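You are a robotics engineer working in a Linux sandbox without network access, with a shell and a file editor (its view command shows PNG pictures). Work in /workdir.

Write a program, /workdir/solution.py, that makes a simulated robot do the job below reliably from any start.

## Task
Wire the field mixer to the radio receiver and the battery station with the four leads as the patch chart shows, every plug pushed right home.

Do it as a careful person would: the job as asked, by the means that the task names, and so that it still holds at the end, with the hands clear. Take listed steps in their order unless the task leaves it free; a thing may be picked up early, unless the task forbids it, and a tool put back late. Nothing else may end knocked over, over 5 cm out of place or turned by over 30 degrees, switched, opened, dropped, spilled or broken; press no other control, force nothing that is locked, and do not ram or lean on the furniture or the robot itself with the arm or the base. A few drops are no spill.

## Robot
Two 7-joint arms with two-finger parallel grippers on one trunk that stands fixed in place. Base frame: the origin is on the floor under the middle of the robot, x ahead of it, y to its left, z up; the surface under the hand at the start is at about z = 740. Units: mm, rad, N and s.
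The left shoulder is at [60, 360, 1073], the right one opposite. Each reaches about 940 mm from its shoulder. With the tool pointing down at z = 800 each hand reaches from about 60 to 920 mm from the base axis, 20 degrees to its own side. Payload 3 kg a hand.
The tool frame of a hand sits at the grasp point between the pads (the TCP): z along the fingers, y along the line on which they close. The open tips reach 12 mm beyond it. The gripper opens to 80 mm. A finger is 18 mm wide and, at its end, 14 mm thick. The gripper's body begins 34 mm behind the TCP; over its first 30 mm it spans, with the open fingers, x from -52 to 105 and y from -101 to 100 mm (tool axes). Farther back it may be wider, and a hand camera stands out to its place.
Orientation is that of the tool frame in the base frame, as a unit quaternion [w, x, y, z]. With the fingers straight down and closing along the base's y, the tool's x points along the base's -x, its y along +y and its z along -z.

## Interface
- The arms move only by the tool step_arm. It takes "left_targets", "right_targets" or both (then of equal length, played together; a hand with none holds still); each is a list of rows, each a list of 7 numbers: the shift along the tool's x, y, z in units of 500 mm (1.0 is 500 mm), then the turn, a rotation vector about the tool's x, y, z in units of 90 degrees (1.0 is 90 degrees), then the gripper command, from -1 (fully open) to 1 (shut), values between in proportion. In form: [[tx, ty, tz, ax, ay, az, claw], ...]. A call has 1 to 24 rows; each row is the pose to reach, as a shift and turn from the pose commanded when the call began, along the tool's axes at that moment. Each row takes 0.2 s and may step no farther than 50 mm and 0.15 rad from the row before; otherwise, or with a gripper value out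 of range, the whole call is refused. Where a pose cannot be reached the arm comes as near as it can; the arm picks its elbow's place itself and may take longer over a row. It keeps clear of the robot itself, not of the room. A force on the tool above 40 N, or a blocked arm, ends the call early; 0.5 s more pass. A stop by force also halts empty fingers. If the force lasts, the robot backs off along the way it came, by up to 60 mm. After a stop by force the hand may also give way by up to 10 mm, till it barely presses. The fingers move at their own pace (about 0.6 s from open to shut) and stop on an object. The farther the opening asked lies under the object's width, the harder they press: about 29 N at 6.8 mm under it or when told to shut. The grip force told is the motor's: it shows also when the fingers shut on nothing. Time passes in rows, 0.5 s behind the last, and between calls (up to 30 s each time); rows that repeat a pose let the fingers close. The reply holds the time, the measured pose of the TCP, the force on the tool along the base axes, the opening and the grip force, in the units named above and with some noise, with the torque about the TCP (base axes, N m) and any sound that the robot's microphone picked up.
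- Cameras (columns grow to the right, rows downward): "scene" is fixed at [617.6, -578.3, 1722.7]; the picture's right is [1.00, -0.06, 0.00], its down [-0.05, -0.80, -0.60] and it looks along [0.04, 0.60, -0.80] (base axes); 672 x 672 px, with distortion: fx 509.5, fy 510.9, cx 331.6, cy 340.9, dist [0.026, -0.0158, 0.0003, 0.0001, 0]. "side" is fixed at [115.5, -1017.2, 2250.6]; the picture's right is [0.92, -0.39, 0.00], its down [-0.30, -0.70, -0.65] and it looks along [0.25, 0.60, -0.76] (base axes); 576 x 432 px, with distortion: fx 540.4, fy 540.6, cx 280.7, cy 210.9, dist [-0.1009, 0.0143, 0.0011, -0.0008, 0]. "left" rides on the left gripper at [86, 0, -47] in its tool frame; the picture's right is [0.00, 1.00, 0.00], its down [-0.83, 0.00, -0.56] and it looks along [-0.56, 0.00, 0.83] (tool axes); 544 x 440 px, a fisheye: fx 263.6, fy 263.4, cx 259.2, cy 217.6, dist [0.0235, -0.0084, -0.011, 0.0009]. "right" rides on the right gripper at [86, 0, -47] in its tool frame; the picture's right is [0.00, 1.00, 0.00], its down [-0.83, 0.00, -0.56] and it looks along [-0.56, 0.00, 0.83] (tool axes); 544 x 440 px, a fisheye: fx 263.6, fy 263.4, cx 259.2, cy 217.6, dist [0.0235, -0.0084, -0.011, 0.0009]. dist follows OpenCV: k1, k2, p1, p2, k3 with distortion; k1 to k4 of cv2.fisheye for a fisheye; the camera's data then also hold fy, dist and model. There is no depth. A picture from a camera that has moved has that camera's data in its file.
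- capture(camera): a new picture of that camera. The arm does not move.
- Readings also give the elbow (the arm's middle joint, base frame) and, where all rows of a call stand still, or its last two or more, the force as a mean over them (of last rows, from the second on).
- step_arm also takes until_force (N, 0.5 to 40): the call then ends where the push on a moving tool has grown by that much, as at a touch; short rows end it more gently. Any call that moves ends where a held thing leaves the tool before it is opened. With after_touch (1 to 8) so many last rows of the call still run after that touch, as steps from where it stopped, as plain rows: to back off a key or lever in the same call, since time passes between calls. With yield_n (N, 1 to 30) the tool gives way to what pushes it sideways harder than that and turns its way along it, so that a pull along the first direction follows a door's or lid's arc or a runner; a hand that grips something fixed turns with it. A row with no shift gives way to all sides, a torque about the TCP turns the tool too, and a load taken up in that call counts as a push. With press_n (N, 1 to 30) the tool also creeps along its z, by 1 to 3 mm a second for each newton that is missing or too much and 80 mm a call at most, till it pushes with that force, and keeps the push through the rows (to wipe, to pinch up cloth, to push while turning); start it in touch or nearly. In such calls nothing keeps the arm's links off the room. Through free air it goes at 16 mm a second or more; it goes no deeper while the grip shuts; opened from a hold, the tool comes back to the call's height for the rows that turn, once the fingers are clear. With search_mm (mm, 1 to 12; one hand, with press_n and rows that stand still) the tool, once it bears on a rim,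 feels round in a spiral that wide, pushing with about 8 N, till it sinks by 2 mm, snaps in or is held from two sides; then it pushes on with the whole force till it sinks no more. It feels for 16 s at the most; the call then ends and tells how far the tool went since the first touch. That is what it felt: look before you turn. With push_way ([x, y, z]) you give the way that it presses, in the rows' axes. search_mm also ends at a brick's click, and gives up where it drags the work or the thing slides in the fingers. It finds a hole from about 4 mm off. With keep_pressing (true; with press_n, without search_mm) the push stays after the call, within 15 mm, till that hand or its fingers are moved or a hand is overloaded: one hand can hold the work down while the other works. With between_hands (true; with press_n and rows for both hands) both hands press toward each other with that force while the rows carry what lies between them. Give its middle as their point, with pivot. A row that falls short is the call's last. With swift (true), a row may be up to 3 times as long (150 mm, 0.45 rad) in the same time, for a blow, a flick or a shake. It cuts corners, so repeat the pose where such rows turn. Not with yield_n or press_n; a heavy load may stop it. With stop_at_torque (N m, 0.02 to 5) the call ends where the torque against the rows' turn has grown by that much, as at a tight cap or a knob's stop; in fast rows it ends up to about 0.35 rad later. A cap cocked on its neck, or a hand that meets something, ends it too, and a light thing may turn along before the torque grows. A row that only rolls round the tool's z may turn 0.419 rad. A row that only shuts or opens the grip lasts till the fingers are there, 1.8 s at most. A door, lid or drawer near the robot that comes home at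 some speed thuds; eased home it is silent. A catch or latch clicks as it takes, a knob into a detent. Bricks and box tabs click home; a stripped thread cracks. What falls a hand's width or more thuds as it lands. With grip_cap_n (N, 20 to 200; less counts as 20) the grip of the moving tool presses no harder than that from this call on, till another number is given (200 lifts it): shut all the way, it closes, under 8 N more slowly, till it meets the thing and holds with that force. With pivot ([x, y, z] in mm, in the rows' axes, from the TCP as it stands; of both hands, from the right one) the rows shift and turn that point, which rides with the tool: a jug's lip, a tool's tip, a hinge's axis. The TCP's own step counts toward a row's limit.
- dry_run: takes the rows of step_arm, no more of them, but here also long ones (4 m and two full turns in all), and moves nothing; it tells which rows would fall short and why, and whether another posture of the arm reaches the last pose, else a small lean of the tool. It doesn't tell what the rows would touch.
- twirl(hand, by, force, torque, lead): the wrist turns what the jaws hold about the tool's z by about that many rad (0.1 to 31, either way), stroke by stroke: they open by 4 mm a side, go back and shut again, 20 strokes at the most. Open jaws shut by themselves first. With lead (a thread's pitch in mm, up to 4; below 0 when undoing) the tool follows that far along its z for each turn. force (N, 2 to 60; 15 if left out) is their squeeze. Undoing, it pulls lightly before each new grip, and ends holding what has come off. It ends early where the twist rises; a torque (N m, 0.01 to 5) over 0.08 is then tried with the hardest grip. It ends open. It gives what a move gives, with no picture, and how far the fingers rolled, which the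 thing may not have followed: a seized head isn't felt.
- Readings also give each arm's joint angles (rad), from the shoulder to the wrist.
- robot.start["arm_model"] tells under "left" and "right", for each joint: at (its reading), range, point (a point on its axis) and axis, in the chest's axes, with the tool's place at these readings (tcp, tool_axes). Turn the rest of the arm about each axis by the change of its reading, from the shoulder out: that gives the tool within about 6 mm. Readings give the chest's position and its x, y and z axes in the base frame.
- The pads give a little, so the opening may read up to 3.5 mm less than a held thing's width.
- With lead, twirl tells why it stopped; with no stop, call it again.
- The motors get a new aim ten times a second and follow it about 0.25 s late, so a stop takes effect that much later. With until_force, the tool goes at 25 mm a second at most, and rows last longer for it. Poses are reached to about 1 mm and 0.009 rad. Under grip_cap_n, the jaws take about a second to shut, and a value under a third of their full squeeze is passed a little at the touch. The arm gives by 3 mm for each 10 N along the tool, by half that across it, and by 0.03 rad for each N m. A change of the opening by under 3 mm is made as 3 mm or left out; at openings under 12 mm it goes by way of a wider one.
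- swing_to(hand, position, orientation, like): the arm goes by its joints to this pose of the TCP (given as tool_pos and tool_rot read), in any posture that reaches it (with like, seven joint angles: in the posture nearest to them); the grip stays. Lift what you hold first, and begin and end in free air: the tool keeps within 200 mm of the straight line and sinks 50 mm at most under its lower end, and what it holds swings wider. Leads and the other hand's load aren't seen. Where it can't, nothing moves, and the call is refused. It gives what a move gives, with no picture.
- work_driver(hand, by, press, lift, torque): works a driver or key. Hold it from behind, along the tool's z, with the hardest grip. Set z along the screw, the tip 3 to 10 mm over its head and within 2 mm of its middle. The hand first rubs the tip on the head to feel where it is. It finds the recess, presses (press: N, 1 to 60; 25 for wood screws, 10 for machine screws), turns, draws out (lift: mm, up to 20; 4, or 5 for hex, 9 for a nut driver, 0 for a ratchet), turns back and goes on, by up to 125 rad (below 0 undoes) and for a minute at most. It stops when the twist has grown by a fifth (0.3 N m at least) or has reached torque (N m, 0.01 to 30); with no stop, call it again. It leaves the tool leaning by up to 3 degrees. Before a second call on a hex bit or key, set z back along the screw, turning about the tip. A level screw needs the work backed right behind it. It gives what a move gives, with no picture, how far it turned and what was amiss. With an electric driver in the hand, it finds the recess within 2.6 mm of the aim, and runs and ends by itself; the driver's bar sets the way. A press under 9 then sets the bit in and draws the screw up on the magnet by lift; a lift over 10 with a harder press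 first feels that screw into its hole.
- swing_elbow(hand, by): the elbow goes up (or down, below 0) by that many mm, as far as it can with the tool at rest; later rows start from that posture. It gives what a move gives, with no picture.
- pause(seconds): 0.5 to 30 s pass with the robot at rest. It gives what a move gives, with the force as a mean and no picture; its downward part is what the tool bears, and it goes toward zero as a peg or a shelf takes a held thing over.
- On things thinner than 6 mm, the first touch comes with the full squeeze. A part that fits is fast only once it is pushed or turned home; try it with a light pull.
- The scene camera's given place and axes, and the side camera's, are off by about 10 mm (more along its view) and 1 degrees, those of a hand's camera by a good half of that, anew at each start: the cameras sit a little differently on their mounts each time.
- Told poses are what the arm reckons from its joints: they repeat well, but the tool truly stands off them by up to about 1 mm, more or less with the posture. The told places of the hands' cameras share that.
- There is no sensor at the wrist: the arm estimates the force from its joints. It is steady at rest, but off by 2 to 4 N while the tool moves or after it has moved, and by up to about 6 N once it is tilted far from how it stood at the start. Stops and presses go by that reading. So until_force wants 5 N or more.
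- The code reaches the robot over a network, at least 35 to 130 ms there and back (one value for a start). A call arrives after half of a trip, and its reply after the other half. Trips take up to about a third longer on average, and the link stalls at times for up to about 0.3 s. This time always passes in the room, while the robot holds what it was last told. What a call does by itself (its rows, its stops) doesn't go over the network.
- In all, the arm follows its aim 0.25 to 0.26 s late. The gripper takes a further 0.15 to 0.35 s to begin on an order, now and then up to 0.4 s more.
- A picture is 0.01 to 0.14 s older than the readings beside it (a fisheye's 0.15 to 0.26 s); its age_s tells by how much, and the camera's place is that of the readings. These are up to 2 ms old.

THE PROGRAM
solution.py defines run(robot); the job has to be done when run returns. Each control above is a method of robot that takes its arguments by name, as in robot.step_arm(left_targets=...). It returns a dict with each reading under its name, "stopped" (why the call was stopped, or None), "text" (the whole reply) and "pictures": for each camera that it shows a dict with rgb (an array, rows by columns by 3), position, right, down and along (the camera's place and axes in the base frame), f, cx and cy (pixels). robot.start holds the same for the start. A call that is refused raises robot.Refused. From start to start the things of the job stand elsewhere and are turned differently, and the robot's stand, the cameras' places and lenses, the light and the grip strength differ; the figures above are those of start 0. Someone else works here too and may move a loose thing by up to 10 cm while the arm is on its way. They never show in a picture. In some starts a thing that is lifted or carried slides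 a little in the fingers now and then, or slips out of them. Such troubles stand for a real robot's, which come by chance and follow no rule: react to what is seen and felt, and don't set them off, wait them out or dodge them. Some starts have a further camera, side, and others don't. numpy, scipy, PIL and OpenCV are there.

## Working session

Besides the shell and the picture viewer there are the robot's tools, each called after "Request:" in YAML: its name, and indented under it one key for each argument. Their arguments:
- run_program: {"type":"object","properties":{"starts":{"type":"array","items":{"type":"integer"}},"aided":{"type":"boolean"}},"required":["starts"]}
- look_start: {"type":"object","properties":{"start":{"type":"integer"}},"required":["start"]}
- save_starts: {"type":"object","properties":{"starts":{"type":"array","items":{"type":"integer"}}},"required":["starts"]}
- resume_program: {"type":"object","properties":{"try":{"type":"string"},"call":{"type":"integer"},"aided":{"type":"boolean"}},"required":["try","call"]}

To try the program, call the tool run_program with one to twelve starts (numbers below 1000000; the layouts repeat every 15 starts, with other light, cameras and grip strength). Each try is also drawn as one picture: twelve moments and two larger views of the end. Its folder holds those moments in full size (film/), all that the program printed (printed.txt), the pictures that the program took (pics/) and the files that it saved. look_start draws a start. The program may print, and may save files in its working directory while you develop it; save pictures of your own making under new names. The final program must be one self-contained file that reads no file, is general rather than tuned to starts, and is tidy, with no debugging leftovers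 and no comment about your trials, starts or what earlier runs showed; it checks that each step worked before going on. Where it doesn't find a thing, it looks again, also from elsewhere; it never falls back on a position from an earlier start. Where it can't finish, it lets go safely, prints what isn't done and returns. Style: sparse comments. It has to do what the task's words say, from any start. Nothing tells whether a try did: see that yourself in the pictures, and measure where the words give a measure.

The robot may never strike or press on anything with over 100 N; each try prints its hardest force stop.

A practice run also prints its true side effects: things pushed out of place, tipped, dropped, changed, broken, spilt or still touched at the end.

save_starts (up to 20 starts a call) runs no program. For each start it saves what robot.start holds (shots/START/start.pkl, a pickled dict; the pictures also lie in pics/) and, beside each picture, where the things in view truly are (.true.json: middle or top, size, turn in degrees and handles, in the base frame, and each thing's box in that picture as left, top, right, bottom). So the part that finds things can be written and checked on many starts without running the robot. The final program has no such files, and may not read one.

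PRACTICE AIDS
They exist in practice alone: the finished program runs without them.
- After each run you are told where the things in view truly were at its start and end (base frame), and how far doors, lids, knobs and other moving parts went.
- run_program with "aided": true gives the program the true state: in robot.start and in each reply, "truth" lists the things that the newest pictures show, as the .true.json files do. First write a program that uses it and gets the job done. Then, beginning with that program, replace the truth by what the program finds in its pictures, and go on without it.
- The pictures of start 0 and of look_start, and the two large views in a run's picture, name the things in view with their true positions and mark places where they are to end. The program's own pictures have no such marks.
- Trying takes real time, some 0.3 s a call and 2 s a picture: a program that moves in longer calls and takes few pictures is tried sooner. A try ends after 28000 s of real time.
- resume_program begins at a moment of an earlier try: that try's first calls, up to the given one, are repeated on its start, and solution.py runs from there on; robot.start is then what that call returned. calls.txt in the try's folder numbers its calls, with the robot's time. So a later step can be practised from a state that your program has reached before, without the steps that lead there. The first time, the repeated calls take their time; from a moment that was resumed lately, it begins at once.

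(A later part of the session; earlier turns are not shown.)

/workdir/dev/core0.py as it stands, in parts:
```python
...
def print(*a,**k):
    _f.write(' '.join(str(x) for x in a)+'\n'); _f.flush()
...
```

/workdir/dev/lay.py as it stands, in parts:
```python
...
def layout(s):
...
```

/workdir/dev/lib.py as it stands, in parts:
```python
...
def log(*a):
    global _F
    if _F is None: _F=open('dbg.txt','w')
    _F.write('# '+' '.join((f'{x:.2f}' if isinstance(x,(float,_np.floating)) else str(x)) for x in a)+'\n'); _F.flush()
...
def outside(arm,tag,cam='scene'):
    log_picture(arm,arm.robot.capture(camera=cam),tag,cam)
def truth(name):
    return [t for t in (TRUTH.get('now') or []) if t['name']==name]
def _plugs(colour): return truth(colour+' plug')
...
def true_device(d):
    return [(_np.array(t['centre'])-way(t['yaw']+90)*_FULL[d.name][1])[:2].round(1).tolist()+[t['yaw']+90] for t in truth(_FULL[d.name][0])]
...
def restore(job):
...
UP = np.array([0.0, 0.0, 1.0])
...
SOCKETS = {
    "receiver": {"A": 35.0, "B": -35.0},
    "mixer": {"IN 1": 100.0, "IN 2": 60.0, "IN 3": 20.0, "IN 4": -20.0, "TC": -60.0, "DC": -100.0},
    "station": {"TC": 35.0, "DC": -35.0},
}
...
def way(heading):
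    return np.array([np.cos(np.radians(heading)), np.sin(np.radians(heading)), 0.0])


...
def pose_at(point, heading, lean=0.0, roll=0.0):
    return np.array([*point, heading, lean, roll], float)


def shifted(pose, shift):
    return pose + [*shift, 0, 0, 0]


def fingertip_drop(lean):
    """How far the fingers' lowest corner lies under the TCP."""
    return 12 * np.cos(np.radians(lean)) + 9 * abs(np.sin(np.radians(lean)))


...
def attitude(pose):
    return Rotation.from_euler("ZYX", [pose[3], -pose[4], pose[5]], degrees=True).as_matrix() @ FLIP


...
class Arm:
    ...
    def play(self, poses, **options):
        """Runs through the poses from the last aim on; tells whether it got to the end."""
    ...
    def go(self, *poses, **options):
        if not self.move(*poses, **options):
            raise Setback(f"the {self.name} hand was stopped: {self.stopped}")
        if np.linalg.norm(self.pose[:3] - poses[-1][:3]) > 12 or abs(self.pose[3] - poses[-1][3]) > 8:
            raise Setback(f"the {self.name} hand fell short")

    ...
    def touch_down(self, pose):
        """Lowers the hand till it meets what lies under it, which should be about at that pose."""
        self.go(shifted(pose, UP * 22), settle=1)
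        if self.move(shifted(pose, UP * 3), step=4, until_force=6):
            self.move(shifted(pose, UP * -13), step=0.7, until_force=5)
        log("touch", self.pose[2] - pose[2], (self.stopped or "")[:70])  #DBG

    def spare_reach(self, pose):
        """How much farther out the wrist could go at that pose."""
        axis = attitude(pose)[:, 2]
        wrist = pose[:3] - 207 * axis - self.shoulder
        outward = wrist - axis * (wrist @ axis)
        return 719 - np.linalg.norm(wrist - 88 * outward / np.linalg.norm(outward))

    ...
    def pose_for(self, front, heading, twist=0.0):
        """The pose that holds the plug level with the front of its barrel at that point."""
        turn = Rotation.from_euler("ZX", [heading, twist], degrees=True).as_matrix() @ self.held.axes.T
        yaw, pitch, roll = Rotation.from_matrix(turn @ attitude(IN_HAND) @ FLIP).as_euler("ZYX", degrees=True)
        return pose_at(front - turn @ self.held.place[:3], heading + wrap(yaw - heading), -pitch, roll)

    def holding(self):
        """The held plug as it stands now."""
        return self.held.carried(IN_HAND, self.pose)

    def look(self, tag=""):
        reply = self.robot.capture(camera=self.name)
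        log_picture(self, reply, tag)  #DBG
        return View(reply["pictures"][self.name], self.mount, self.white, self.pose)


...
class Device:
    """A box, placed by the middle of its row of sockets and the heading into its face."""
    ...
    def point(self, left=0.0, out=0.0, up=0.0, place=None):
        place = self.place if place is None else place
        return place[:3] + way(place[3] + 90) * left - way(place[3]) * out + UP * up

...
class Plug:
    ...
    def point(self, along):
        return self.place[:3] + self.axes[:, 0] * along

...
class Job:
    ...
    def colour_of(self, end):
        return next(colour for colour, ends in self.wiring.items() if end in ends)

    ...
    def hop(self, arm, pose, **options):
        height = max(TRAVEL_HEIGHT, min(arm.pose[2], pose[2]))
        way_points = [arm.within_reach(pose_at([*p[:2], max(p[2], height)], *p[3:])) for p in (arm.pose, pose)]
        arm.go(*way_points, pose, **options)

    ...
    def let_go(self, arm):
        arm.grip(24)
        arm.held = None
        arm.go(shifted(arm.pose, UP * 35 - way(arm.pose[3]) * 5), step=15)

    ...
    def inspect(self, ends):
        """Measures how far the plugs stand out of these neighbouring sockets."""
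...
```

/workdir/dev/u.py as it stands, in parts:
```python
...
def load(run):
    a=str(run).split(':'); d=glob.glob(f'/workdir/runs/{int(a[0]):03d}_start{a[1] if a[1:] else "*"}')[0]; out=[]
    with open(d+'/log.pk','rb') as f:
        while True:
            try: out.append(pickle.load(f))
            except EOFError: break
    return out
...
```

```bash
cd /workdir/dev; cat p/20_rings.py p/30_chart.py p/40_plugs.py; cat build.py; cat u.py; cat lay.py
```

```text
def ring_scores(patch, pitch):
    """How much each point looks like the middle of a pale ring, by the upper half, which no plug hides."""
    margin = int(13 / pitch)
    padded = np.pad(cv2.GaussianBlur(patch, (0, 0), 0.6 / pitch), margin, mode="edge")

    def spoke(radius, angle):
        i, j = np.round(way(angle)[:2] * radius / pitch).astype(int) + margin
        return padded[j:j + patch.shape[0], i:i + patch.shape[1]]

    pairs = [(spoke(RING_RADIUS - 1.7, angle), spoke(RING_RADIUS + 1.7, angle)) for angle in range(-20, 201, 20)]
    return np.sort([(inner - outer) / (inner + outer + 0.1) for inner, outer in pairs], 0)[1:5].mean(0)


def find_ring(view, guess, across, reach):
    """The pixel at the middle of the socket's pale ring near the guess, or None."""
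    pitch, margin = 0.35, 42
    half = int(reach / pitch) + margin
    grid = np.arange(-half, half + 1) * pitch
    patch = view.sample(view.gray, guess + grid[None, :, None] * across + grid[:, None, None] * UP)
    _, score, _, (i, j) = cv2.minMaxLoc(ring_scores(patch, pitch)[margin:-margin, margin:-margin])
    if score < RING_SCORE:
        return None
    centre = np.array([grid[i + margin], grid[j + margin]])
    spokes = np.array([way(angle)[:2] for angle in np.arange(0, 360, 7.5)])
    radii = np.arange(8.2, 13.01, 0.1)
    patch = cv2.GaussianBlur(patch, (0, 0), 1)
    for _ in range(2):
        points = (centre + spokes[:, None] * radii[None, :, None]) / pitch + half
        fall = np.maximum(-np.diff(ndimage.map_coordinates(patch, [points[..., 1], points[..., 0]], order=1)), 0)
        sharp = fall.max(1) > 0.5 * np.median(fall.max(1))
        fall = np.maximum(fall - 0.4 * fall.max(1, keepdims=True), 0)
        edge = fall @ (radii[1:] - 0.05) / (fall.sum(1) + 1e-9)
        fit = least_squares(lambda x: (spokes @ x[:2] + x[2] - edge) * sharp, [0, 0, RING_RADIUS],
                            loss="cauchy", f_scale=0.12)
        centre = centre + fit.x[:2]
    find_ring.dbg = score, np.mean(sharp & (np.abs(fit.fun) < 0.3)), fit.x[2]  #DBG
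    if np.mean(sharp & (np.abs(fit.fun) < 0.3)) < 0.55:
        return None
    return view.project(guess + centre[0] * across + centre[1] * UP)


def ring_spots(view, height):
    """Everything that looks like a ring at socket height, as rows of x, y and a score."""
    pitch, eye, spots = 0.7, view.frame()[0], []
    ys, zs = eye[1] + np.arange(-420, 420, pitch), height + np.arange(-32, 32, pitch)
    for x in eye[0] + np.arange(160, 560, 24):
        scores = ring_scores(view.sample(view.gray, np.stack(np.broadcast_arrays(x, ys[None], zs[:, None]), -1)), pitch)
        for j, i in np.argwhere((scores > RING_SCORE) & (scores == ndimage.maximum_filter(scores, 15))):
            ray = np.array([x, ys[i], zs[j]]) - eye
            spot = eye + ray * (height - eye[2]) / ray[2]
            if abs(spot[0] - x) < 18:
                spots.append([*spot[:2], scores[j, i]])
    kept = []
    for spot in sorted(spots, key=lambda s: -s[2]):
        if all(np.hypot(spot[0] - k[0], spot[1] - k[1]) > 12 for k in kept):
            kept.append(spot)
    return np.array(kept).reshape(-1, 3)


class Device:
    """A box, placed by the middle of its row of sockets and the heading into its face."""

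    def __init__(self, name, place):
        self.name, self.place = name, np.array(place, float)
        self.offsets = np.array(list(SOCKETS[name].values()))

    @property
    def heading(self):
        return self.place[3]

    def point(self, left=0.0, out=0.0, up=0.0, place=None):
        place = self.place if place is None else place
        return place[:3] + way(place[3] + 90) * left - way(place[3]) * out + UP * up

    def sightings(self, view, reach):
        eye = view.frame()[0]
        found = [(u, find_ring(view, self.point(u), way(self.heading + 90), reach)) for u in self.offsets
                 if abs(wrap(heading_of(self.point(u) - eye) - self.heading)) < 55]
        return [(view, u, pixel) for u, pixel in found if pixel is not None]

    def misfit(self, sightings, place, mount=None):
        return [view.project(self.point(u, place=place), mount) - pixel for view, u, pixel in sightings]

    def local(self, point):
        """How far a point lies to the left of the middle and out from the face."""
        offset = point[:3] - self.place[:3]
        return offset @ way(self.heading + 90), -offset @ way(self.heading)

    def refit(self, sightings):
        start = self.place
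        fit = least_squares(lambda place: np.concatenate(
            self.misfit(sightings, place) + [(place - start) / [20, 20, 0.1, 3]]), start, loss="soft_l1", f_scale=0.5)
        self.place = fit.x

    def on_face(self, view, pixel):
        fit = least_squares(lambda x: view.project(self.point(x[0], 0, x[1])) - pixel, [0, 0])
        return self.point(fit.x[0], 0, fit.x[1])

    def match(self, spots, reach):
        """Moves the device to the row of spots that fits its sockets; returns the spots left over."""
        best, span = None, self.offsets[0] - self.offsets[-1]
        for a, b in itertools.permutations(spots[:, :2], 2):
            heading, middle = heading_of(a - b) - 90, (a + b) / 2
            shift = np.linalg.norm(middle - self.place[:2])
            if abs(np.linalg.norm(a - b) / span - 1) > 0.09 or abs(wrap(heading)) > 30 or shift > reach:
                continue
            row = middle + self.offsets[:, None] / span * (a - b)
            gaps = np.linalg.norm(row[:, None] - spots[None, :, :2], axis=2)
            score = (spots[:, 2] * (gaps < 6)).max(1).sum() - shift / 1000
            if (gaps.min(1) < 6).sum() >= 0.8 * len(row) and (best is None or score > best[0]):
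                best = score, [*middle, self.place[2], wrap(heading)], spots[gaps.min(0) > 15]
        if best is None:
            raise Setback(f"the {self.name} is not in sight")
        self.place = np.array(best[1])
        return best[2]

    def relocate(self, view):
        """Finds the device again, also where it has been moved; returns the sightings."""
        sightings = self.sightings(view, 14)
        unmoved = sum(np.linalg.norm(self.on_face(view, pixel) - self.point(u)) < 4 for _, u, pixel in sightings)
        if 2 * unmoved < len(self.offsets):
            log("wide search", self.name, unmoved, len(sightings))  #DBG
            self.match(ring_spots(view, self.place[2]), 150)
            sightings = self.sightings(view, 10)
        self.refit(sightings)
        return sightings


def calibrate(arm, devices, left):
    """Fits the camera's mount and the devices' places to rings seen from many attitudes."""
    arm.width = 80
    seen = [[] for _ in devices]
    starts = [device.place.copy() for device in devices]

    def misfit(x):
        rows = [(x[:6] - arm.told_mount) / [20, 20, 20, 0.04, 0.04, 0.04]]
        for device, sightings, place, start in zip(devices, seen, x[6:].reshape(-1, 4), starts):
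            rows += device.misfit(sightings, place, x[:6]) + [(place - start) / [60, 60, 30, 15]]
        return np.concatenate(rows)

    for shift, out, up, turn, lean, roll in (
            (0, 150, 110, 0, 8, 0), (60, 115, 62, -35, 0, 0), (0, 105, 70, 0, 10, 22), (0, 95, 60, 0, 28, 0),
            (0, 105, 70, 0, 10, -22), (-60, 115, 62, 35, 0, 0), (0, 75, 50, 0, -5, 0), (0, 65, 15, 0, 8, 0)):
        arm.go(pose_at(devices[0].point(left + shift, out, up), devices[0].heading + turn, lean, roll), settle=3)
        view = arm.look("cal")
        for device, sightings in zip(devices, seen):
            sightings += device.sightings(view, 14)
        fit = least_squares(misfit, np.concatenate([arm.mount] + [device.place for device in devices]),
                            x_scale="jac", loss="soft_l1", f_scale=0.5)
        arm.mount[:] = fit.x[:6]
        for device, place in zip(devices, fit.x[6:].reshape(-1, 4)):
            device.place = place
    log("cal", arm.name, [len(s) for s in seen], fit.x[:3] - arm.told_mount[:3], np.degrees(fit.x[3:6]), fit.x[6:], np.median(np.abs(fit.fun)).round(2), np.abs(fit.fun).max().round(2))  #DBG
    if len(seen[0]) < 8 or np.median(np.abs(fit.fun)) > 0.5:
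        raise Setback(f"the {arm.name} camera could not be checked against the sockets")
    band = np.array([way(angle) for angle in range(0, 360, 20)])[None, :, :2] @ [way(devices[0].heading + 90), UP]
    arm.white = np.median([view.sample(view.picture["rgb"], devices[0].point(u) + 7 * band)[0].mean(0)
                           for view, u, _ in seen[0]], 0)


def read_chart(view, mixer):
    """The sockets that the chart's coloured lines join, as {colour: [(device, socket), ...]}, or None."""
    names = [(device, socket) for device in SOCKETS for socket in SOCKETS[device]]
    drawn = -np.array([DEVICE_OFFSETS[device] + SOCKETS[device][socket] for device, socket in names])
    share = (drawn - drawn[0]) / (drawn[-1] - drawn[0])
    slope = UP * 0.9 + way(mixer.heading) * 0.44
    sheet = view.sample(view.rgb, mixer.point(0, -290, 130)
                        - np.arange(-380, 380, 0.8)[None, :, None] * way(mixer.heading + 90)
                        - np.arange(-130, 130, 0.8)[:, None, None] * slope)
    sheet = cv2.GaussianBlur(sheet, (0, 0), 0.8)
    paper = cv2.GaussianBlur(cv2.morphologyEx(sheet, cv2.MORPH_CLOSE, np.ones((31, 31))), (0, 0), 6)
    tint = sheet / np.maximum(paper, 0.1)
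    ink = (1 - tint.max(2)) * (paper.mean(2) > 0.5 * paper.mean(2).max())
    blobs = cv2.GaussianBlur(ink, (0, 0), 3.5) - cv2.GaussianBlur(ink, (0, 0), 9)
    nearby = ndimage.maximum_filter(blobs, 7)
    peaks = np.argwhere((blobs == nearby) & (blobs > 0.08))[:, ::-1].astype(float)

    def at(image, points):
        return ndimage.map_coordinates(image, [points[..., 1], points[..., 0]], order=1)

    first, last = (peaks[k] for k in np.nonzero(
        (np.abs(peaks[None, :, 0] - peaks[:, None, 0] - 420) < 150)
        & (np.abs(peaks[None, :, 1] - peaks[:, None, 1]) < 45)))
    rows = np.concatenate([first[:, None] + (share + skew * share * (1 - share))[:, None] * (last - first)[:, None]
                           for skew in np.arange(-0.2, 0.21, 0.04)])
    gaps = (rows[:, 1:] + rows[:, :-1]) / 2
    scores = np.minimum(at(nearby, rows), 0.25).mean(1) - np.maximum(at(ink, gaps), 0).mean(1)
    for row in rows[np.argsort(-scores)[:5]]:
        dots = peaks[np.linalg.norm(row[:, None] - peaks[None], axis=2).argmin(1)]
        right = (dots[7] - dots[2]) / 5
        stub = (np.arange(-0.26, 0.27, 0.04)[:, None, None] * right
                + np.arange(0.74, 0.99, 0.04)[None, :, None] * [-right[1], right[0]])
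        r, g, b = (at(tint[..., c], dots[:, None, None] + stub).mean(2) for c in range(3))
        marks = {"red": (r - g).max(1), "blue": (b - r).max(1), "yellow": (g - b).max(1)}
        marks["white"] = np.where(np.max(list(marks.values()), 0) < 0.15, np.ptp(r + g + b, axis=1), 0)
        wiring = {}
        for colour, mark in marks.items():
            order = np.argsort(-mark)
            ends = [names[k] for k in sorted(order[:2])]
            if mark[order[1]] > max(0.15, 1.6 * mark[order[2]]) and [d for d, _ in ends].count("mixer") == 1:
                wiring[colour] = ends
        if len({end for ends in wiring.values() for end in ends}) == 8:
            return wiring
    return None


class Plug:
    """A plug, placed by the front of its barrel, its heading and how steeply it points up."""

    def __init__(self, colour, place):
        self.colour, self.kind, self.place = colour, KINDS[colour], np.array(place, float)

    @property
    def heading(self):
        return self.place[3]

    @property
    def axes(self):
        return Rotation.from_euler("ZY", [self.place[3], -self.place[4]], degrees=True).as_matrix()

    def point(self, along):
        return self.place[:3] + self.axes[:, 0] * along

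    def carried(self, start, end):
        """The plug after the hand that holds it has gone from one pose to another."""
        turn = attitude(end) @ attitude(start).T
        axis = turn @ self.axes[:, 0]
        return Plug(self.colour, [*(end[:3] + turn @ (self.place[:3] - start[:3])),
                                  heading_of(axis), np.degrees(np.arcsin(axis[2]))])


def spot_plugs(view, colour, surface):
    """Plugs of that colour lying in view; surface gives the height of what lies under a point."""
    kind, (eye, axes) = KINDS[colour], view.frame()
    grid = np.arange(-380.0, 380.0, 2.0)
    level = surface(None) + kind.radius
    floor = np.stack(np.broadcast_arrays(eye[0] + grid[:, None], eye[1] + grid[None], level), -1)
    rays = (floor - eye) / np.linalg.norm(floor - eye, axis=2, keepdims=True)
    ahead = rays @ axes[:, 2]
    clear = (ahead > 0.62) & (rays[..., 2] < -0.5) & (rays @ axes[:, 1] < 0.36 * ahead)
    amount, light = (cv2.GaussianBlur(image, (0, 0), 0.6) for image in (view.amount(colour), view.rgb.max(2)))
    above = view.sample(amount, floor)
    blobs = (cv2.GaussianBlur(above, (0, 0), 2.5) - cv2.GaussianBlur(above, (0, 0), 7)) * clear
    peaks = np.argwhere((blobs == ndimage.maximum_filter(blobs, 7)) & (blobs > 0.04))

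    along, across = np.meshgrid(np.arange(-44.0, 33.0), np.arange(-20.0, 21.0), indexing="ij")
    s, t = along[8:-8, 7:-7], np.abs(across[8:-8, 7:-7])
    barrel, boot = (np.abs(s) < BARREL / 2 + 0.5) & (t < kind.radius + 0.5), (np.abs(s + 20.5) < 3) & (t < 2)
    template = cv2.GaussianBlur(np.float32(barrel + 0.7 * ((s < -25) & (t < 2.5))), (0, 0), 1.2)
    found = []
    for i, j in peaks[np.argsort(-blobs[tuple(peaks.T)])][:20]:
        best = 0.0, floor[i, j], 0.0
        for turns in (np.arange(0, 360, 12), np.arange(-8, 9, 2)):
            _, centre, base = best
            for heading in base + turns:
                points = centre + along[..., None] * way(heading) + across[..., None] * way(heading + 90)
                patch = view.sample(amount, points)
                _, match, _, (b, a) = cv2.minMaxLoc(cv2.matchTemplate(patch, template, cv2.TM_CCOEFF_NORMED))
                window = np.s_[a:a + s.shape[0], b:b + s.shape[1]]
                bright = view.sample(light, points[window])
                dark = np.clip(1.35 - bright[boot].mean() / (np.median(bright[barrel]) + 0.02), 0.5, 1.1)
                pure = np.clip(np.median(patch[window][barrel]) / (0.3 * np.median(bright[barrel]) + 0.02), 0, 1)
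                if match * dark ** 0.5 * pure > best[0]:
                    best = match * dark ** 0.5 * pure, points[a + 36, b + 13], heading
        score, centre, heading = best
        centre = eye + (centre - eye) * (surface(centre) + kind.radius - eye[2]) / (level - eye[2])
        found.append((score, Plug(colour, [*(centre + way(heading) * BARREL / 2), wrap(heading), 0])))
    kept = []
    for score, plug in sorted(found, key=lambda f: -f[0]):
        plug.score = score  #DBG
        if score > 0.8 and all(np.linalg.norm(plug.point(-15) - k.point(-15)) > 11 for k in kept):
            kept.append(plug)
    return kept


def outline(plug, eye, sides):
    """Points on the edge of the barrel's colour as the eye sees it, and steps off it, in the plug's axes."""
    radius, sight = plug.kind.radius, (eye - plug.place[:3]) @ plug.axes
    facing = np.degrees(np.arctan2(sight[2], sight[1]))
    points, steps = [], []

    def arc(along, size, angles, spread, forward):
        for angle in angles:
            spoke = np.roll(way(facing + angle), 1)
            points.append(spoke * size + [along, 0, 0])
            steps.append(spoke * spread + [forward, 0, 0])

    for along in np.linspace(3 - BARREL, -3, 7 if sides else 0):
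        arc(along, radius, (-85, 85), 1, 0)
    for along, outward, stem in ((0, 1, plug.kind.pin_radius), (-BARREL, -1, BOOT_RADIUS)):
        if (sight[0] - along) * outward > 0.15 * np.linalg.norm(sight):
            arc(along, stem, (-50, -25, 0, 25, 50), -1, 0)
            arc(along, radius - 0.3, (-125, -110, -95, 95, 110, 125) if sides else (-125, 125), 1, 0.2 * outward)
        else:
            arc(along - 0.3 * outward, radius - 0.3, np.linspace(-60, 60, 9), 0.5, outward)
    return np.array(points), np.array(steps)


def fit_plug(view, guess, slack, sides=True):
    """Fits a plug to the colour's edges; returns it and the share of its edge that was found.

    Slack says how far the guess may be off: along, across and up, then in heading and pitch.
    """
    eye, amount = view.frame()[0], cv2.GaussianBlur(view.amount(guess.colour), (0, 0), 0.5)

    def placed(x):
        change = x * slack
        plug = Plug(guess.colour, guess.place + [*guess.axes @ change[:3], *change[3:]])
        plug.place[:3] += (plug.axes - guess.axes)[:, 0] * BARREL / 2
        return plug

    def pixels(x, points):
        plug = placed(x)
        return view.project(plug.place[:3] + points @ plug.axes.T)

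    x = np.zeros(5)
    for reach in (3.5, 2.0, 1.4):
        points, steps = outline(placed(x), eye, sides)
        edge = pixels(x, points)
        normals = pixels(x, points + 0.2 * steps) - edge
        normals /= np.linalg.norm(normals, axis=1, keepdims=True)
        span = np.linspace(-1, 1, 41) * max(2.5, reach * view.picture["f"] / np.linalg.norm(guess.point(-15) - eye))
        lines = (edge[:, None] + normals[:, None] * span[:, None]).astype(np.float32)
        fall = np.maximum(-np.diff(cv2.remap(amount, lines, None, cv2.INTER_CUBIC)), 0)
        span = (span[1:] + span[:-1]) / 2
        fall *= np.abs(span - span[fall.argmax(1), None]) < 2.5
        weight = np.clip(fall.sum(1) / (0.6 * np.median(fall.sum(1)) + 0.02), 0, 1) ** 2
        fall = np.maximum(fall - 0.4 * fall.max(1, keepdims=True), 0)
        shift = fall @ span / (fall.sum(1) + 1e-9)
        slopes = np.array([((pixels(x + 0.01 * unit, points) - edge) * normals).sum(1) / 0.01 for unit in np.eye(5)]).T
        step, left = np.zeros(5), np.zeros(len(shift))
        for _ in range(8):
            trust = weight / (1 + (left / (0.35 * reach)) ** 2) / 0.6 ** 2
            step = np.linalg.solve(slopes.T * trust @ slopes + np.eye(5), slopes.T @ (trust * shift) - x)
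            left = shift - slopes @ step
        x = x + step
    plug = placed(x); plug.dbg = edge + normals * shift[:, None], pixels(x, points), weight  #DBG
    return plug, np.mean((np.abs(left) < 1.0) & (weight > 0.25))  #DBG
    return placed(x), np.mean((np.abs(left) < 1.0) & (weight > 0.25))


def measure_gap(view, colour, hole, heading):
    """How far a plug of that colour stands out from being home in the hole, or None if there is none."""
    guesses = [Plug(colour, [*(hole - way(heading) * gap), heading, 0]) for gap in np.arange(0, KINDS[colour].pin, 5)]
    plug, share = max((fit_plug(view, guess, np.array([4, 0.3, 0.1, 1.5, 1])) for guess in guesses), key=lambda f: f[1])
    log("gap", colour, (hole - plug.place[:3]) @ way(heading), "share", share, "true", true_gap(colour, hole))  #DBG
    return (hole - plug.place[:3]) @ way(heading) if share > 0.42 else None


import sys,glob,re,pickle
# build.py debug [RUN:start CALL] [tail.py] -> solution.py (debug build); build.py final -> clean build; no argument -> lib only
parts=sorted(glob.glob('/workdir/dev/p/*.py')); A=sys.argv[1:]
s=''.join(open(p).read() for p in parts)
open('/workdir/dev/lib.py','w').write(s)
if A==['final']:
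    s=''.join(open(p).read() for p in parts if '00_dbg' not in p)
    s=''.join(l for l in s.splitlines(True) if not l.rstrip().endswith('#DBG'))
    s=re.sub(r'\.look\([^()]*\)','.look()',s).replace('def look(self, tag=""):','def look(self):')
    open('/workdir/solution.py','w').write(s.rstrip()+'\n')
elif A:
    if len(A)>2:
        a=A[1].split(':'); d=glob.glob(f'/workdir/runs/{int(a[0]):03d}_start{a[1] if a[1:] else "*"}')[0]
        with open(d+'/state.pk','rb') as f:
            while True:
                st=pickle.load(f)
                if st['call']==int(A[2]): break
        s=s.replace('RESUME=None','RESUME='+repr(pickle.dumps(st)))
        s=s.replace('picture = robot.start["pictures"][name]','picture = dict(position=np.zeros(3),right=[1,0,0],down=[0,1,0],along=[0,0,1])')
    for t in A:
        if t.endswith('.py'): s+='\n'+open(t).read()
    open('/workdir/solution.py','w').write(s)
compile(s,'solution.py','exec')
import pickle,glob,cv2,numpy as np,sys
sys.path.insert(0,'/workdir/dev')
import lib
from lib import *
lib.log=lambda *a:print('#',*[(f'{x:.2f}' if isinstance(x,(float,np.floating)) else x) for x in a])
def load(run):
    a=str(run).split(':'); d=glob.glob(f'/workdir/runs/{int(a[0]):03d}_start{a[1] if a[1:] else "*"}')[0]; out=[]
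    with open(d+'/log.pk','rb') as f:
        while True:
            try: out.append(pickle.load(f))
            except EOFError: break
    return out
def V(e,mount=None,white=None): return View(e['pic'],(e['mount'] if abs(e['mount'][2])>40 else e['mount']+[0,-44.3,-87.2,0,0,0]) if mount is None else mount,e.get('white',1.) if white is None else white,e['pose'])
def T(e,name): return [t for t in e['truth'] or [] if t['name']==name]
def sheet(ims,cols,path='/workdir/dev/a.png',labels=None):
    h=max(i.shape[0] for i in ims); w=max(i.shape[1] for i in ims); out=[]
    for k,i in enumerate(ims):
        i=np.clip(i,0,255).astype(np.uint8)
        if i.ndim==2: i=np.dstack([i]*3)
        o=np.zeros((h,w,3),np.uint8); o[:i.shape[0],:i.shape[1]]=i
        if labels: cv2.putText(o,str(labels[k]),(4,16),0,.55,(0,255,0),1,cv2.LINE_AA)
        out.append(o)
    while len(out)%cols: out.append(out[0]*0)
    cv2.imwrite(path,np.vstack([np.hstack(out[k:k+cols]) for k in range(0,len(out),cols)])[:,:,::-1])
def pic(e,sc=1):
    im=e['pic']['rgb']
    if e['cam'] in('left','right'): im=im[::-1,::-1]
    k=sc*544/im.shape[1] if e['cam'] in('left','right') else sc*440/im.shape[0]
    return cv2.resize(im,None,fx=k,fy=k,interpolation=cv2.INTER_AREA if k<1 else cv2.INTER_CUBIC)
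if __name__=='__main__':
    L=load(sys.argv[1]); sc=float(sys.argv[2]); cols=int(sys.argv[3]); ids=[]
    for a in sys.argv[4:]:
        if a.isdigit(): ids.append(int(a))
        elif '-' in a and a[0].isdigit(): ids+=range(int(a.split('-')[0]),min(len(L),int(a.split('-')[1])+1))
        else: ids+=[i for i,e in enumerate(L) if e['tag'].startswith(a)]
    sheet([pic(L[i],sc) for i in ids],cols,labels=[f"{i} {L[i]['tag']}" for i in ids])
from u import *
import json,pickle
lib.log_read=lambda *a:None
def layout(s):
    st=pickle.load(open(f'/workdir/shots/{s}/start.pkl','rb')); tr={}
    for f in glob.glob(f'/workdir/shots/{s}/**/*.true.json',recursive=True):
        j=json.load(open(f))
        for t in (j if isinstance(j,list) else j.get('things',j.get('truth'))): tr[t['name']]=t
    class R: start=st
    D={}
    for n,(full,h) in lib._FULL.items():
        if full in tr:
            t=tr[full]; D[n]=Device(n,[*(np.array(t['centre'])-way(t['yaw']+90)*h)[:2],791,t['yaw']+90])
    k=next(iter(D),None)
    for n in lib._FULL:
        if k and n not in D: D[n]=Device(n,[*D[k].point(DEVICE_OFFSETS[n]-DEVICE_OFFSETS[k]),D[k].heading])
    return Arm(R,'left'),Arm(R,'right'),D
```

```bash
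cd /workdir/dev; cat t_pinch.py; cat t_y.py; ls; ls ../runs
```

```text
def _state(self, arm, end, hole, tag):
    arm.look(tag)
    c = self.colour_of(end)
    log(tag, [(np.round(t['centre'], 1).tolist(), t['tilt']) for t in _plugs(c) if np.linalg.norm(t['centre'] - hole) < 60], true_device(self.devices[end[0]]))
TOPS = {"receiver": 26.0, "mixer": 26.0, "station": 30.0}
def push(self, arm, end, hole):
    heading, pin = self.devices[end[0]].heading, arm.held.kind.pin
    inward, left = way(heading), way(heading + 90)
    arm.aim = arm.pose
    at = lambda d: arm.pose_for(hole + inward * (d - pin), heading)
    depth = lambda: (arm.holding().place[:3] - hole) @ inward + pin
    arm.play([at(d) for d in range(-1, 22, 2)] + [at(21)] * 2)
    log("first", depth(), arm.force)
    gap = pin - depth()
    arm.play([at(depth() - 0.5)] * 2)
    self.let_go(arm)
    top = TOPS[end[0]]
    def pinch(gap, aside=0, up=0):
        front = hole + inward * 16 + UP * top
        rear = hole - inward * (gap + BARREL) - UP * 3
        span = front - rear
        tilt = np.degrees(np.arcsin(span[2] / np.linalg.norm(span)))
        pose = pose_at((front + rear) / 2 + left * arm.side * (12.5 + aside) + UP * up, heading - 90 * arm.side, 0, tilt * arm.side)
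        arm.width = np.linalg.norm(span)
        return shifted(pose, -12 * attitude(pose)[:, 2])
    arm.go(pinch(gap + 4, 3, 45), step=20)
    arm.go(pinch(gap + 4, 3, 4), step=10, settle=1)
    arm.go(pinch(gap + 4, 0, 4), settle=2)
    _state(self, arm, end, hole, "ready"); outside(arm, "ready")
    arm.move(pinch(gap + 4, 0, -6), step=0.7, until_force=5)
    touch = arm.pose[2] - pinch(gap + 4)[2]
    log("touch", touch, arm.force, arm.stopped)
    for g in np.arange(gap + 4, -14, -3.5):
        aim = pinch(g, 0, touch - 6)
        arm.play([aim] * 4)
        log("pinch", g, arm.width, arm.opening, arm.force, (arm.pose - aim), "snap" in arm.text, arm.stopped, arm.text.split("gripper_force")[1][:8].split())
        _state(self, arm, end, hole, "pinch")
        if "snap" in arm.text: break
    outside(arm, "ready")
    arm.go(pinch(5, 2, 2), pinch(5, 2, 50), step=10)
    self.gaps[end] = 5
    return True
Job.push = push

def run(robot):
    job = restore(Job(robot))
    arm = job.left
    arm.width = 0
    arm.held = Plug("red", [20.96, 0, -6.14, 0, 0])
    job.devices["receiver"].place = np.array([751.47, 465.91, 790.77, -3.04])
    end = ("receiver", "A")
    job.push(arm, end, np.array([753.32, 500.94, 790.85]))
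    job.inspect([end])
def _state(self, arm, end, hole, tag):
    arm.look(tag)
    c = self.colour_of(end)
    return [(np.round(t['centre'], 1).tolist(), t['tilt']) for t in _plugs(c) if np.linalg.norm(t['centre'] - hole) < 60], true_device(self.devices[end[0]])
TOPS = {"receiver": 26.0, "mixer": 30.0, "station": 34.0}
def push(self, arm, end, hole):
    heading, pin = self.devices[end[0]].heading, arm.held.kind.pin
    inward, left = way(heading), way(heading + 90)
    arm.aim = arm.pose
    at = lambda d: arm.pose_for(hole + inward * (d - pin), heading)
    depth = lambda: (arm.holding().place[:3] - hole) @ inward + pin
    stall = {10: 5, 14: 8, 30: 19}[pin]
    arm.play([at(d) for d in np.arange(-1, stall + 4, 1.0)] + [at(stall + 3.5)] * 2)
    log("first", depth(), arm.force)
    gap = pin - stall
    arm.play([at(depth() - 0.5)] * 2)
    self.let_go(arm)
    top = TOPS[end[0]]
    def pinch(gap, aside=0, up=0):
        front = hole + inward * 12 + UP * top
        rear = hole - inward * (gap + BARREL) - UP * 2.5
        span = front - rear
        tilt = np.degrees(np.arcsin(span[2] / np.linalg.norm(span)))
        pose = pose_at((front + rear) / 2 + left * arm.side * (11.3 + aside) + UP * up, heading - 90 * arm.side, 0, tilt * arm.side)
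        arm.width = np.linalg.norm(span)
        return shifted(pose, -12 * attitude(pose)[:, 2])
    arm.go(pinch(gap + 4, 5, 45), step=20)
    arm.go(pinch(gap + 4, 5, 3), step=10, settle=1)
    log(_state(self, arm, end, hole, "ready"))
    arm.go(pinch(gap + 4, 0, 3), settle=2)
    log(_state(self, arm, end, hole, "ready"))
    arm.move(pinch(gap + 4, 0, -6), step=0.7, until_force=5)
    touch = arm.pose[2] - pinch(gap + 4)[2]
    log("touch", touch, arm.force, arm.stopped[:50])
    for g in np.arange(gap + 4, -14, -4):
        aim = pinch(g, 0, touch - 7)
        arm.play([aim] * 4)
        snap = "snap" in arm.text
        log("pinch", g, arm.width - arm.opening, arm.force, (arm.pose - aim)[:3], snap, arm.stopped, *_state(self, arm, end, hole, "pinch"))
        if snap: break
    arm.move(pinch(g + 4, 0, 2), pinch(g + 4, 5, 5), pinch(g + 4, 5, 50), step=10)
    self.gaps[end] = 5
    return True
Job.push = push
Job.check_hold = lambda self, arm, view: arm.held.place.__setitem__(2, -9.0)

def run(robot):
    job = restore(Job(robot))
    end = ("station", "DC")
    job.push(job.right, end, np.array([725.6, -77.0, 791.4]))
    job.inspect([end])
    end = ("station", "TC")
    for _ in range(2): job.attempt(job.advance, "yellow", end, end=end)
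a.png
b.png
base.py
build.py
col.py
core0.py
geo1.py
geo2.py
lay.py
lib.py
m_left0.png
m_left1.png
m_right0.png
m_right1.png
m_scene0.png
m_scene1.png
mont.py
old
old_rings.py
p
t_collect.py
t_full.py
t_pinch.py
t_x.py
t_y.py
top.py
u.py
view.py
x.py
z.py
002_start0
003_start0
004_start0
005_start0
006_start0
007_start0
008_start0
009_start0
010_start16
010_start18
010_start20
010_start24
010_start27
010_start29
011_start19
012_start19
013_start19
014_start31
014_start33
015_start31
016_start31
017_start31
018_start31
019_start31
020_start31
021_start31
022_start31
023_start31
```

View /workdir/start0/pics/000_scene.png

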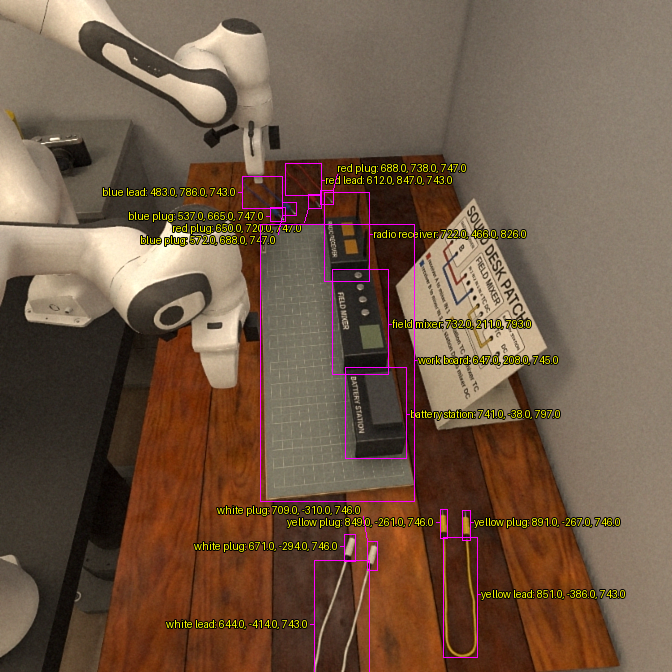

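```bash
cd /workdir/dev; cat > x.py <<'EOF'
from lay import *
L,R,_=layout(0)
for name,(x,y) in dict(l10=(760,272),l9=(769,230),l0=(684,211),mid=(725,245)).items():
    d=Device('mixer',[x,y,791,0])
    for s in('TC','DC'):
        p=d.point(SOCKETS['mixer'][s],20,7)
        print(name,s,[[int(R.spare_reach(pose_at(p,0,l,r))) for r in (0,10,20,30,40)] for l in (8,15,25,32)])
print(attitude(pose_at([0,0,0],0,0,20))[:,2])
EOF
python x.py; grep -n "=====\|# dev\|# push\|SETBACK" ../runs/014_start31/dbg.txt | awk '/# push/{n++; if(n%12)next} {print}' | cut -c1-170 | head -90
```

```text
l10 TC [[-64, -44, -28, -16, -8], [-48, -29, -15, -5, 0], [-29, -12, 0, 6, 9], [-18, -3, 6, 11, 12]]
l10 DC [[-38, -19, -4, 6, 13], [-22, -4, 8, 17, 22], [-2, 12, 23, 29, 32], [8, 22, 31, 35, 36]]
l9 TC [[-44, -25, -10, 0, 7], [-27, -10, 2, 11, 16], [-8, 7, 17, 24, 26], [2, 16, 25, 29, 30]]
l9 DC [[-20, -2, 11, 21, 27], [-3, 13, 25, 33, 37], [16, 31, 41, 46, 48], [27, 40, 48, 52, 52]]
l0 TC [[32, 52, 67, 78, 86], [48, 66, 80, 89, 94], [66, 83, 94, 100, 103], [76, 91, 100, 104, 105]]
l0 DC [[58, 76, 91, 101, 108], [74, 91, 104, 112, 117], [93, 108, 118, 124, 126], [103, 117, 125, 128, 129]]
mid TC [[-20, 0, 15, 26, 34], [-4, 13, 28, 37, 43], [14, 30, 42, 48, 51], [24, 39, 49, 53, 55]]
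mid DC [[5, 24, 38, 49, 56], [21, 39, 52, 60, 65], [40, 56, 66, 72, 75], [51, 65, 73, 77, 78]]
[ 0.    0.34 -0.94]
3:# ===== survey [] call 0
47:# ===== advance ['white', ('station', 'DC')] call 41
65:# SETBACK the white plug has slid in the fingers
77:# ===== advance ['white', ('station', 'DC')] call 62
91:# SETBACK the white plug is not in the fingers
95:# ===== advance ['white', ('station', 'DC')] call 73
109:# SETBACK the white plug is not in the fingers
113:# ===== advance ['white', ('station', 'DC')] call 84
127:# SETBACK the white plug is not in the fingers
131:# ===== advance ['white', ('station', 'DC')] call 95
158:# dev [728.01 -42.26 791.28  -3.58] 2 [[726.9, -43.4, -3.0]]
188:# push 11.46 8.46 [-9.3 -1.2  0.6] False None
212:# push 16.26 13.11 [-10.4  -1.1  -0.2] False None
233:# dev [732.94 -44.93 791.28  -1.09] 2 [[730.8, -47.0, 0.0]]
239:# dev [732.89 -45.09 791.28  -1.01] 2 [[730.8, -47.0, 0.0]]
240:# ===== advance ['white', ('station', 'DC')] call 157
258:# SETBACK the white plug has slid in the fingers
269:# ===== advance ['white', ('station', 'DC')] call 177
287:# SETBACK the white plug has slid in the fingers
298:# ===== advance ['white', ('station', 'DC')] call 197
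316:# SETBACK the white plug has slid in the fingers
327:# ===== advance ['white', ('station', 'DC')] call 217
345:# SETBACK the white plug has slid in the fingers
355:# ===== advance ['white', ('station', 'DC')] call 236
373:# SETBACK the white plug has slid in the fingers
384:# ===== advance ['yellow', ('station', 'TC')] call 256
397:# ===== advance ['yellow', ('station', 'TC')] call 265
426:# dev [732.35 -45.31 791.28  -1.3 ] 2 [[730.8, -47.0, 0.0]]
442:# push 11.17 8.90 [-4.6 -0.7  1.5] False None
466:# push 16.90 13.93 [-7.2 -3.1  1.8] False None
490:# push 21.70 18.60 [-7.9  1.   0.2] False None
505:# dev [735.52 -42.86 791.29  -2.31] 2 [[733.8, -44.3, -2.0]]
506:# ===== advance ['yellow', ('station', 'TC')] call 327
510:# dev [735.54 -43.04 791.29  -2.4 ] 2 [[733.8, -44.3, -2.0]]
527:# dev [736.03 -42.55 791.28  -2.58] 2 [[733.8, -43.3, -2.0]]
528:# ===== advance ['yellow', ('station', 'TC')] call 341
532:# dev [736.04 -42.65 791.28  -2.55] 2 [[733.8, -43.3, -2.0]]
545:# push 17.85 15.54 [-6.6 -5.5 -0.3] False None
570:# dev [738.58 -35.42 791.29  -6.05] 2 [[736.0, -36.7, -5.0]]
571:# ===== advance ['yellow', ('mixer', 'TC')] call 365
595:# ===== advance ['yellow', ('mixer', 'TC')] call 381
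617:# dev [741.99 207.54 790.64  -2.69] 6 [[742.8, 207.5, -3.0]]
629:# push 5.10 4.70 [-0.9  0.9  1. ] False None
653:# push 14.12 11.42 [-10.9   4.    2. ] False None
677:# push 19.01 16.16 [-9.1  2.2  2.5] False None
704:# dev [744.28 206.88 790.64  -2.25] 6 [[744.7, 206.7, -2.0]]
705:# ===== advance ['yellow', ('mixer', 'TC')] call 441
709:# dev [744.22 206.74 790.64  -2.26] 6 [[744.7, 206.7, -2.0]]
716:# push 9.53 7.14 [-7.8  2.   1.2] False None
740:# push 14.92 12.50 [-10.4   3.4   2.6] False None
764:# push 20.04 17.22 [-6.8  3.8  2.6] False None
787:# dev [745.88 206.46 790.63  -1.94] 6 [[746.7, 205.7, -2.0]]
788:# ===== advance ['yellow', ('mixer', 'TC')] call 485
792:# dev [746.14 206.24 790.63  -1.93] 6 [[746.7, 205.7, -2.0]]
803:# push 10.76 8.25 [-10.8  -0.6   3.6] False None
827:# push 16.76 14.08 [-9.5  1.3  4.6] False None
851:# push 21.68 19.06 [-7.3  1.5  3. ] False None
866:# dev [747.97 206.03 790.62  -1.68] 6 [[748.7, 206.7, -2.0]]
867:# ===== advance ['yellow', ('mixer', 'TC')] call 527
871:# dev [748.17 206.3  790.62  -1.67] 6 [[748.7, 206.7, -2.0]]
890:# push 12.19 9.65 [-7.1  1.4  3.6] False None
914:# push 17.28 14.45 [-8.7  2.1  3.3] False None
938:# push 22.08 19.06 [-8.8  1.6  4.5] False None
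951:# dev [750.11 205.74 790.62  -1.41] 6 [[750.7, 205.8, -1.0]]
952:# ===== advance ['yellow', ('mixer', 'TC')] call 572
956:# dev [750.06 205.94 790.61  -1.43] 6 [[750.7, 205.8, -1.0]]
977:# push 12.96 10.26 [-8.1  2.1  5.4] False None
1001:# push 18.17 15.28 [-7.3  1.8  3.1] False None
1025:# push 22.97 19.56 [-11.7   2.7   4.5] False None
1036:# dev [752.07 205.44 790.61  -1.16] 6 [[752.7, 204.8, -1.0]]
1037:# ===== advance ['blue', ('receiver', 'B')] call 617
1065:# dev [760.45 466.39 790.77  -2.64] 2 [[762.8, 461.6, -2.0]]
1091:# push 15.57 14.78 [ 2.1  1.  -0.8] False None
1115:# push 27.22 24.95 [-5.2 -1.2 -0.2] False None
1139:# push 38.64 37.65 [-2.2 -2.7 -0.1] True None
1147:# dev [761.98 469.28 790.77  -3.25] 2 [[763.9, 463.5, -3.0]]
1148:# ===== advance ['blue', ('mixer', 'IN 3')] call 680
1169:# dev [752.73 205.74 790.6   -1.16] 6 [[753.7, 205.8, -1.0]]
1199:# push 21.93 19.94 [-7.5 -1.7  1.9] False None
1227:# dev [753.54 206.44 790.59  -1.16] 6 [[754.7, 205.8, -1.0]]
1228:# ===== advance ['red', ('receiver', 'A')] call 725
1256:# dev [761.99 469.44 790.77  -3.41] 2 [[764.9, 464.5, -3.0]]
1266:# push 3.39 3.60 [ 1.9  1.6 -0.2] False None
1290:# push 21.97 20.69 [-5.9  1.7  3. ] False None
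1314:# push 33.83 31.32 [-4.9  2.1  0.9] False None
1339:# dev [767.67 473.82 790.77  -5.39] 2 [[769.1, 468.9, -6.0]]
1340:# ===== advance ['red', ('receiver', 'A')] call 788
1344:# dev [767.8  473.53 790.76  -5.67] 2 [[769.1, 468.9, -6.0]]
1353:# push 24.29 21.96 [-4.5  0.5  3.2] False None
1377:# push 30.39 27.66 [-7.2  1.8  0.7] False None
```

```bash
cd /workdir/dev; cat > t_x.py <<'EOF'
def _state(self, arm, end, hole, tag):
    arm.look(tag)
    c = self.colour_of(end)
    return [(np.round(t['centre'], 1).tolist(), t['tilt']) for t in _plugs(c) if np.linalg.norm(t['centre'] - hole) < 60], true_device(self.devices[end[0]])
TOPS = {"receiver": 26.0, "mixer": 30.0, "station": 34.0}
def run(robot):
    job = restore(Job(robot)); self = job
    end = ("station", "DC"); hole = np.array([725.6, -77.0, 791.4]); arm, helper = job.right, job.left
    arm.held.place[2] = -9.0
    device = job.devices["station"]
    heading, pin = device.heading, arm.held.kind.pin
    inward = way(heading)
    # mixer slide test
    mixer = job.devices["mixer"]
    helper.width = 0
    for u in (-80, 0):
        at = lambda d: pose_at(mixer.point(u, 11 - d, 7), mixer.heading, 8)
        if u == -80: job.hop(helper, at(-20), settle=1)
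        else: helper.go(at(-20), step=20, settle=1)
        helper.go(at(-3), step=5, settle=2)
        helper.aim = helper.pose
        for d in range(0, 13, 2):
            helper.play([at(d)] * 3); helper.look("m")
            log("mixer", u, d, helper.force, (helper.pose - at(d))[:3], [(np.round(t['centre'], 1).tolist(), t['yaw']) for t in truth("field mixer")])
        helper.go(at(-20), step=10)
    lean = 42
    press = pose_at(device.point(72, -12, 34 + fingertip_drop(lean)), heading + 90, -lean)
    job.hop(helper, shifted(press, UP * 30), settle=1)
    outside(arm, "press"); outside(arm, "press", "side") if "side" in robot.start["pictures"] else 0
    helper.touch_down(press)
    helper.play([helper.aim] * 8, press_n=25, keep_pressing=True, push_way=(attitude(helper.aim).T @ -UP).tolist())
    log("pressed", helper.pose - press, helper.force, helper.text[-300:])
    outside(arm, "press"); helper.look("press")
    arm.aim = arm.pose
    at = lambda d: arm.pose_for(hole + inward * (d - pin), heading)
    depth = lambda: (arm.holding().place[:3] - hole) @ inward + pin
    arm.play([at(d) for d in np.arange(-1, 7, 1.0)] + [at(6)] * 2)
    for d in np.arange(7, 20, 1.5):
        arm.play([at(d)] * 3)
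        snap = "snap" in arm.text
        log("push", d, depth(), arm.force, snap, arm.stopped, [l for l in arm.text.split("\n") if l.startswith("left_ft")], *_state(self, arm, end, hole, "push"))
        if snap: break
    arm.play([at(depth())] * 2)
    self.let_go(arm)
    helper.go(shifted(helper.pose, UP * 40), step=15)
    job.gaps[end] = 3
    job.inspect([end])
EOF
python build.py debug 22 64 t_x.py; grep -n "^# =====" ../runs/022_start31/dbg.txt | head; python - <<'EOF'
import pickle
f=open('/workdir/runs/022_start31/state.pk','rb')
while True:
    try: d=pickle.load(f)
    except EOFError: break
    print(d['call'], d['right']['held'], d['devices'])
EOF
```

```text
5:# ===== advance ['white', ('station', 'DC')] call 41
37:# ===== push [('station', 'DC')] call 64
100:# ===== advance ['yellow', ('station', 'TC')] call 98
113:# ===== advance ['yellow', ('station', 'TC')] call 107
146:# ===== push [('station', 'TC')] call 131
41 None {'mixer': array([738.81264357, 206.41514532, 790.63801312,  -2.82638846]), 'receiver': array([751.23037819, 465.74330618, 790.77446425,  -2.91074845]), 'station': array([727.06750044, -42.05295036, 791.27508179,  -3.1190816 ])}
64 ('white', array([21.93640569,  0.        , -9.        ,  0.        ,  0.        ])) {'mixer': array([738.81264357, 206.41514532, 790.63801312,  -2.82638846]), 'receiver': array([751.23037819, 465.74330618, 790.77446425,  -2.91074845]), 'station': array([727.55838559, -42.23002976, 791.27560308,  -3.21520529])}
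98 None {'mixer': array([738.81264357, 206.41514532, 790.63801312,  -2.82638846]), 'receiver': array([751.23037819, 465.74330618, 790.77446425,  -2.91074845]), 'station': array([ 7.34036664e+02, -4.61930534e+01,  7.91274889e+02,  6.27627430e-01])}
107 None {'mixer': array([738.81264357, 206.41514532, 790.63801312,  -2.82638846]), 'receiver': array([751.23037819, 465.74330618, 790.77446425,  -2.91074845]), 'station': array([ 7.34036664e+02, -4.61930534e+01,  7.91274889e+02,  6.27627430e-01])}
131 ('yellow', array([21.3798343,  0.       , -9.       ,  0.       ,  0.       ])) {'mixer': array([738.81264357, 206.41514532, 790.63801312,  -2.82638846]), 'receiver': array([751.23037819, 465.74330618, 790.77446425,  -2.91074845]), 'station': array([ 7.34504981e+02, -4.67206045e+01,  7.91274383e+02,  6.21267868e-01])}
```

Request:
run_program:
  starts: []

```text
refused: 1 to 12 whole numbers below 1000000
```

Request:
resume_program:
  try: "runs/022_start31"
  call: 64
  aided: true

```text
start 31: the program crashed; ended at 105 s after 1 calls; force stops 1, the hardest at 40 N; side effects: wr white lead a is still touched; picture: runs/024_start31/film.png
truly, at the start (base frame, mm): red lead middle [669.0, 849.0, 743.0]; red plug middle [667.0, 717.0, 747.0], turned 4.0 degrees; red plug middle [708.0, 722.0, 747.0], turned 8.0 degrees; blue lead middle [572.0, 807.0, 743.0]; blue plug middle [581.0, 667.0, 747.0], turned 4.0 degrees; blue plug middle [628.0, 695.0, 747.0], turned 7.0 degrees; yellow lead middle [882.0, -381.0, 743.0]; yellow plug middle [896.0, -257.0, 746.0], turned 165.0 degrees; yellow plug middle [936.0, -268.0, 746.0], turned 165.0 degrees; white lead middle [790.0, -412.0, 743.0]; white plug middle [724.0, -308.0, 746.0], turned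 -157.0 degrees; white plug middle [763.0, -292.0, 746.0], turned -157.0 degrees
truly, at the end (base frame, mm): red lead middle [669.0, 849.0, 743.0]; red plug middle [667.0, 717.0, 747.0], turned 4.0 degrees; red plug middle [708.0, 722.0, 747.0], turned 8.0 degrees; blue lead middle [572.0, 807.0, 743.0]; blue plug middle [581.0, 667.0, 747.0], turned 4.0 degrees; blue plug middle [628.0, 695.0, 747.0], turned 7.0 degrees; yellow lead middle [882.0, -381.0, 743.0]; yellow plug middle [896.0, -257.0, 746.0], turned 165.0 degrees; yellow plug middle [936.0, -268.0, 746.0], turned 165.0 degrees; white lead middle [557.0, -39.0, 753.0]; white plug middle [697.0, -77.0, 790.0], turned 28.0 degrees; white plug middle [500.0, 98.0, 746.0], turned -155.0 degrees; battery station middle [776.0, -46.0, 797.0], turned -93.0 degrees; work board middle [703.0, 208.0, 745.0], turned -93.0 degrees; field mixer middle [788.0, 204.0, 793.0], turned -93.0 degrees; patch chart middle [1023.0, 240.0, 873.0], turned -89.0 degrees
Traceback (most recent call last):
  File "solution.py", line 1095, in run
    if u == -80: job.hop(helper, at(-20), settle=1)
                 ~~~~~~~^^^^^^^^^^^^^^^^^^^^^^^^^^^
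  File "solution.py", line 680, in hop
    arm.go(*way_points, pose, **options)
    ~~~~~~^^^^^^^^^^^^^^^^^^^^^^^^^^^^^^
  File "solution.py", line 225, in go
    raise Setback(f"the {self.name} hand was stopped: {self.stopped}")
<run_path>.Setback: the left hand was stopped: stopped in row 20 (left hand): the force on the tool passed its limit at 40 N (the readings are from after the stop); the commanded pose is now the measured one
```

```bash
cd /workdir/dev; sed -i 's/for u in (-80, 0):/for u in (80, 0):/; s/if u == -80:/if u == 80:/' t_x.py; python build.py debug 22 64 t_x.py
```

```text
(no output)
```

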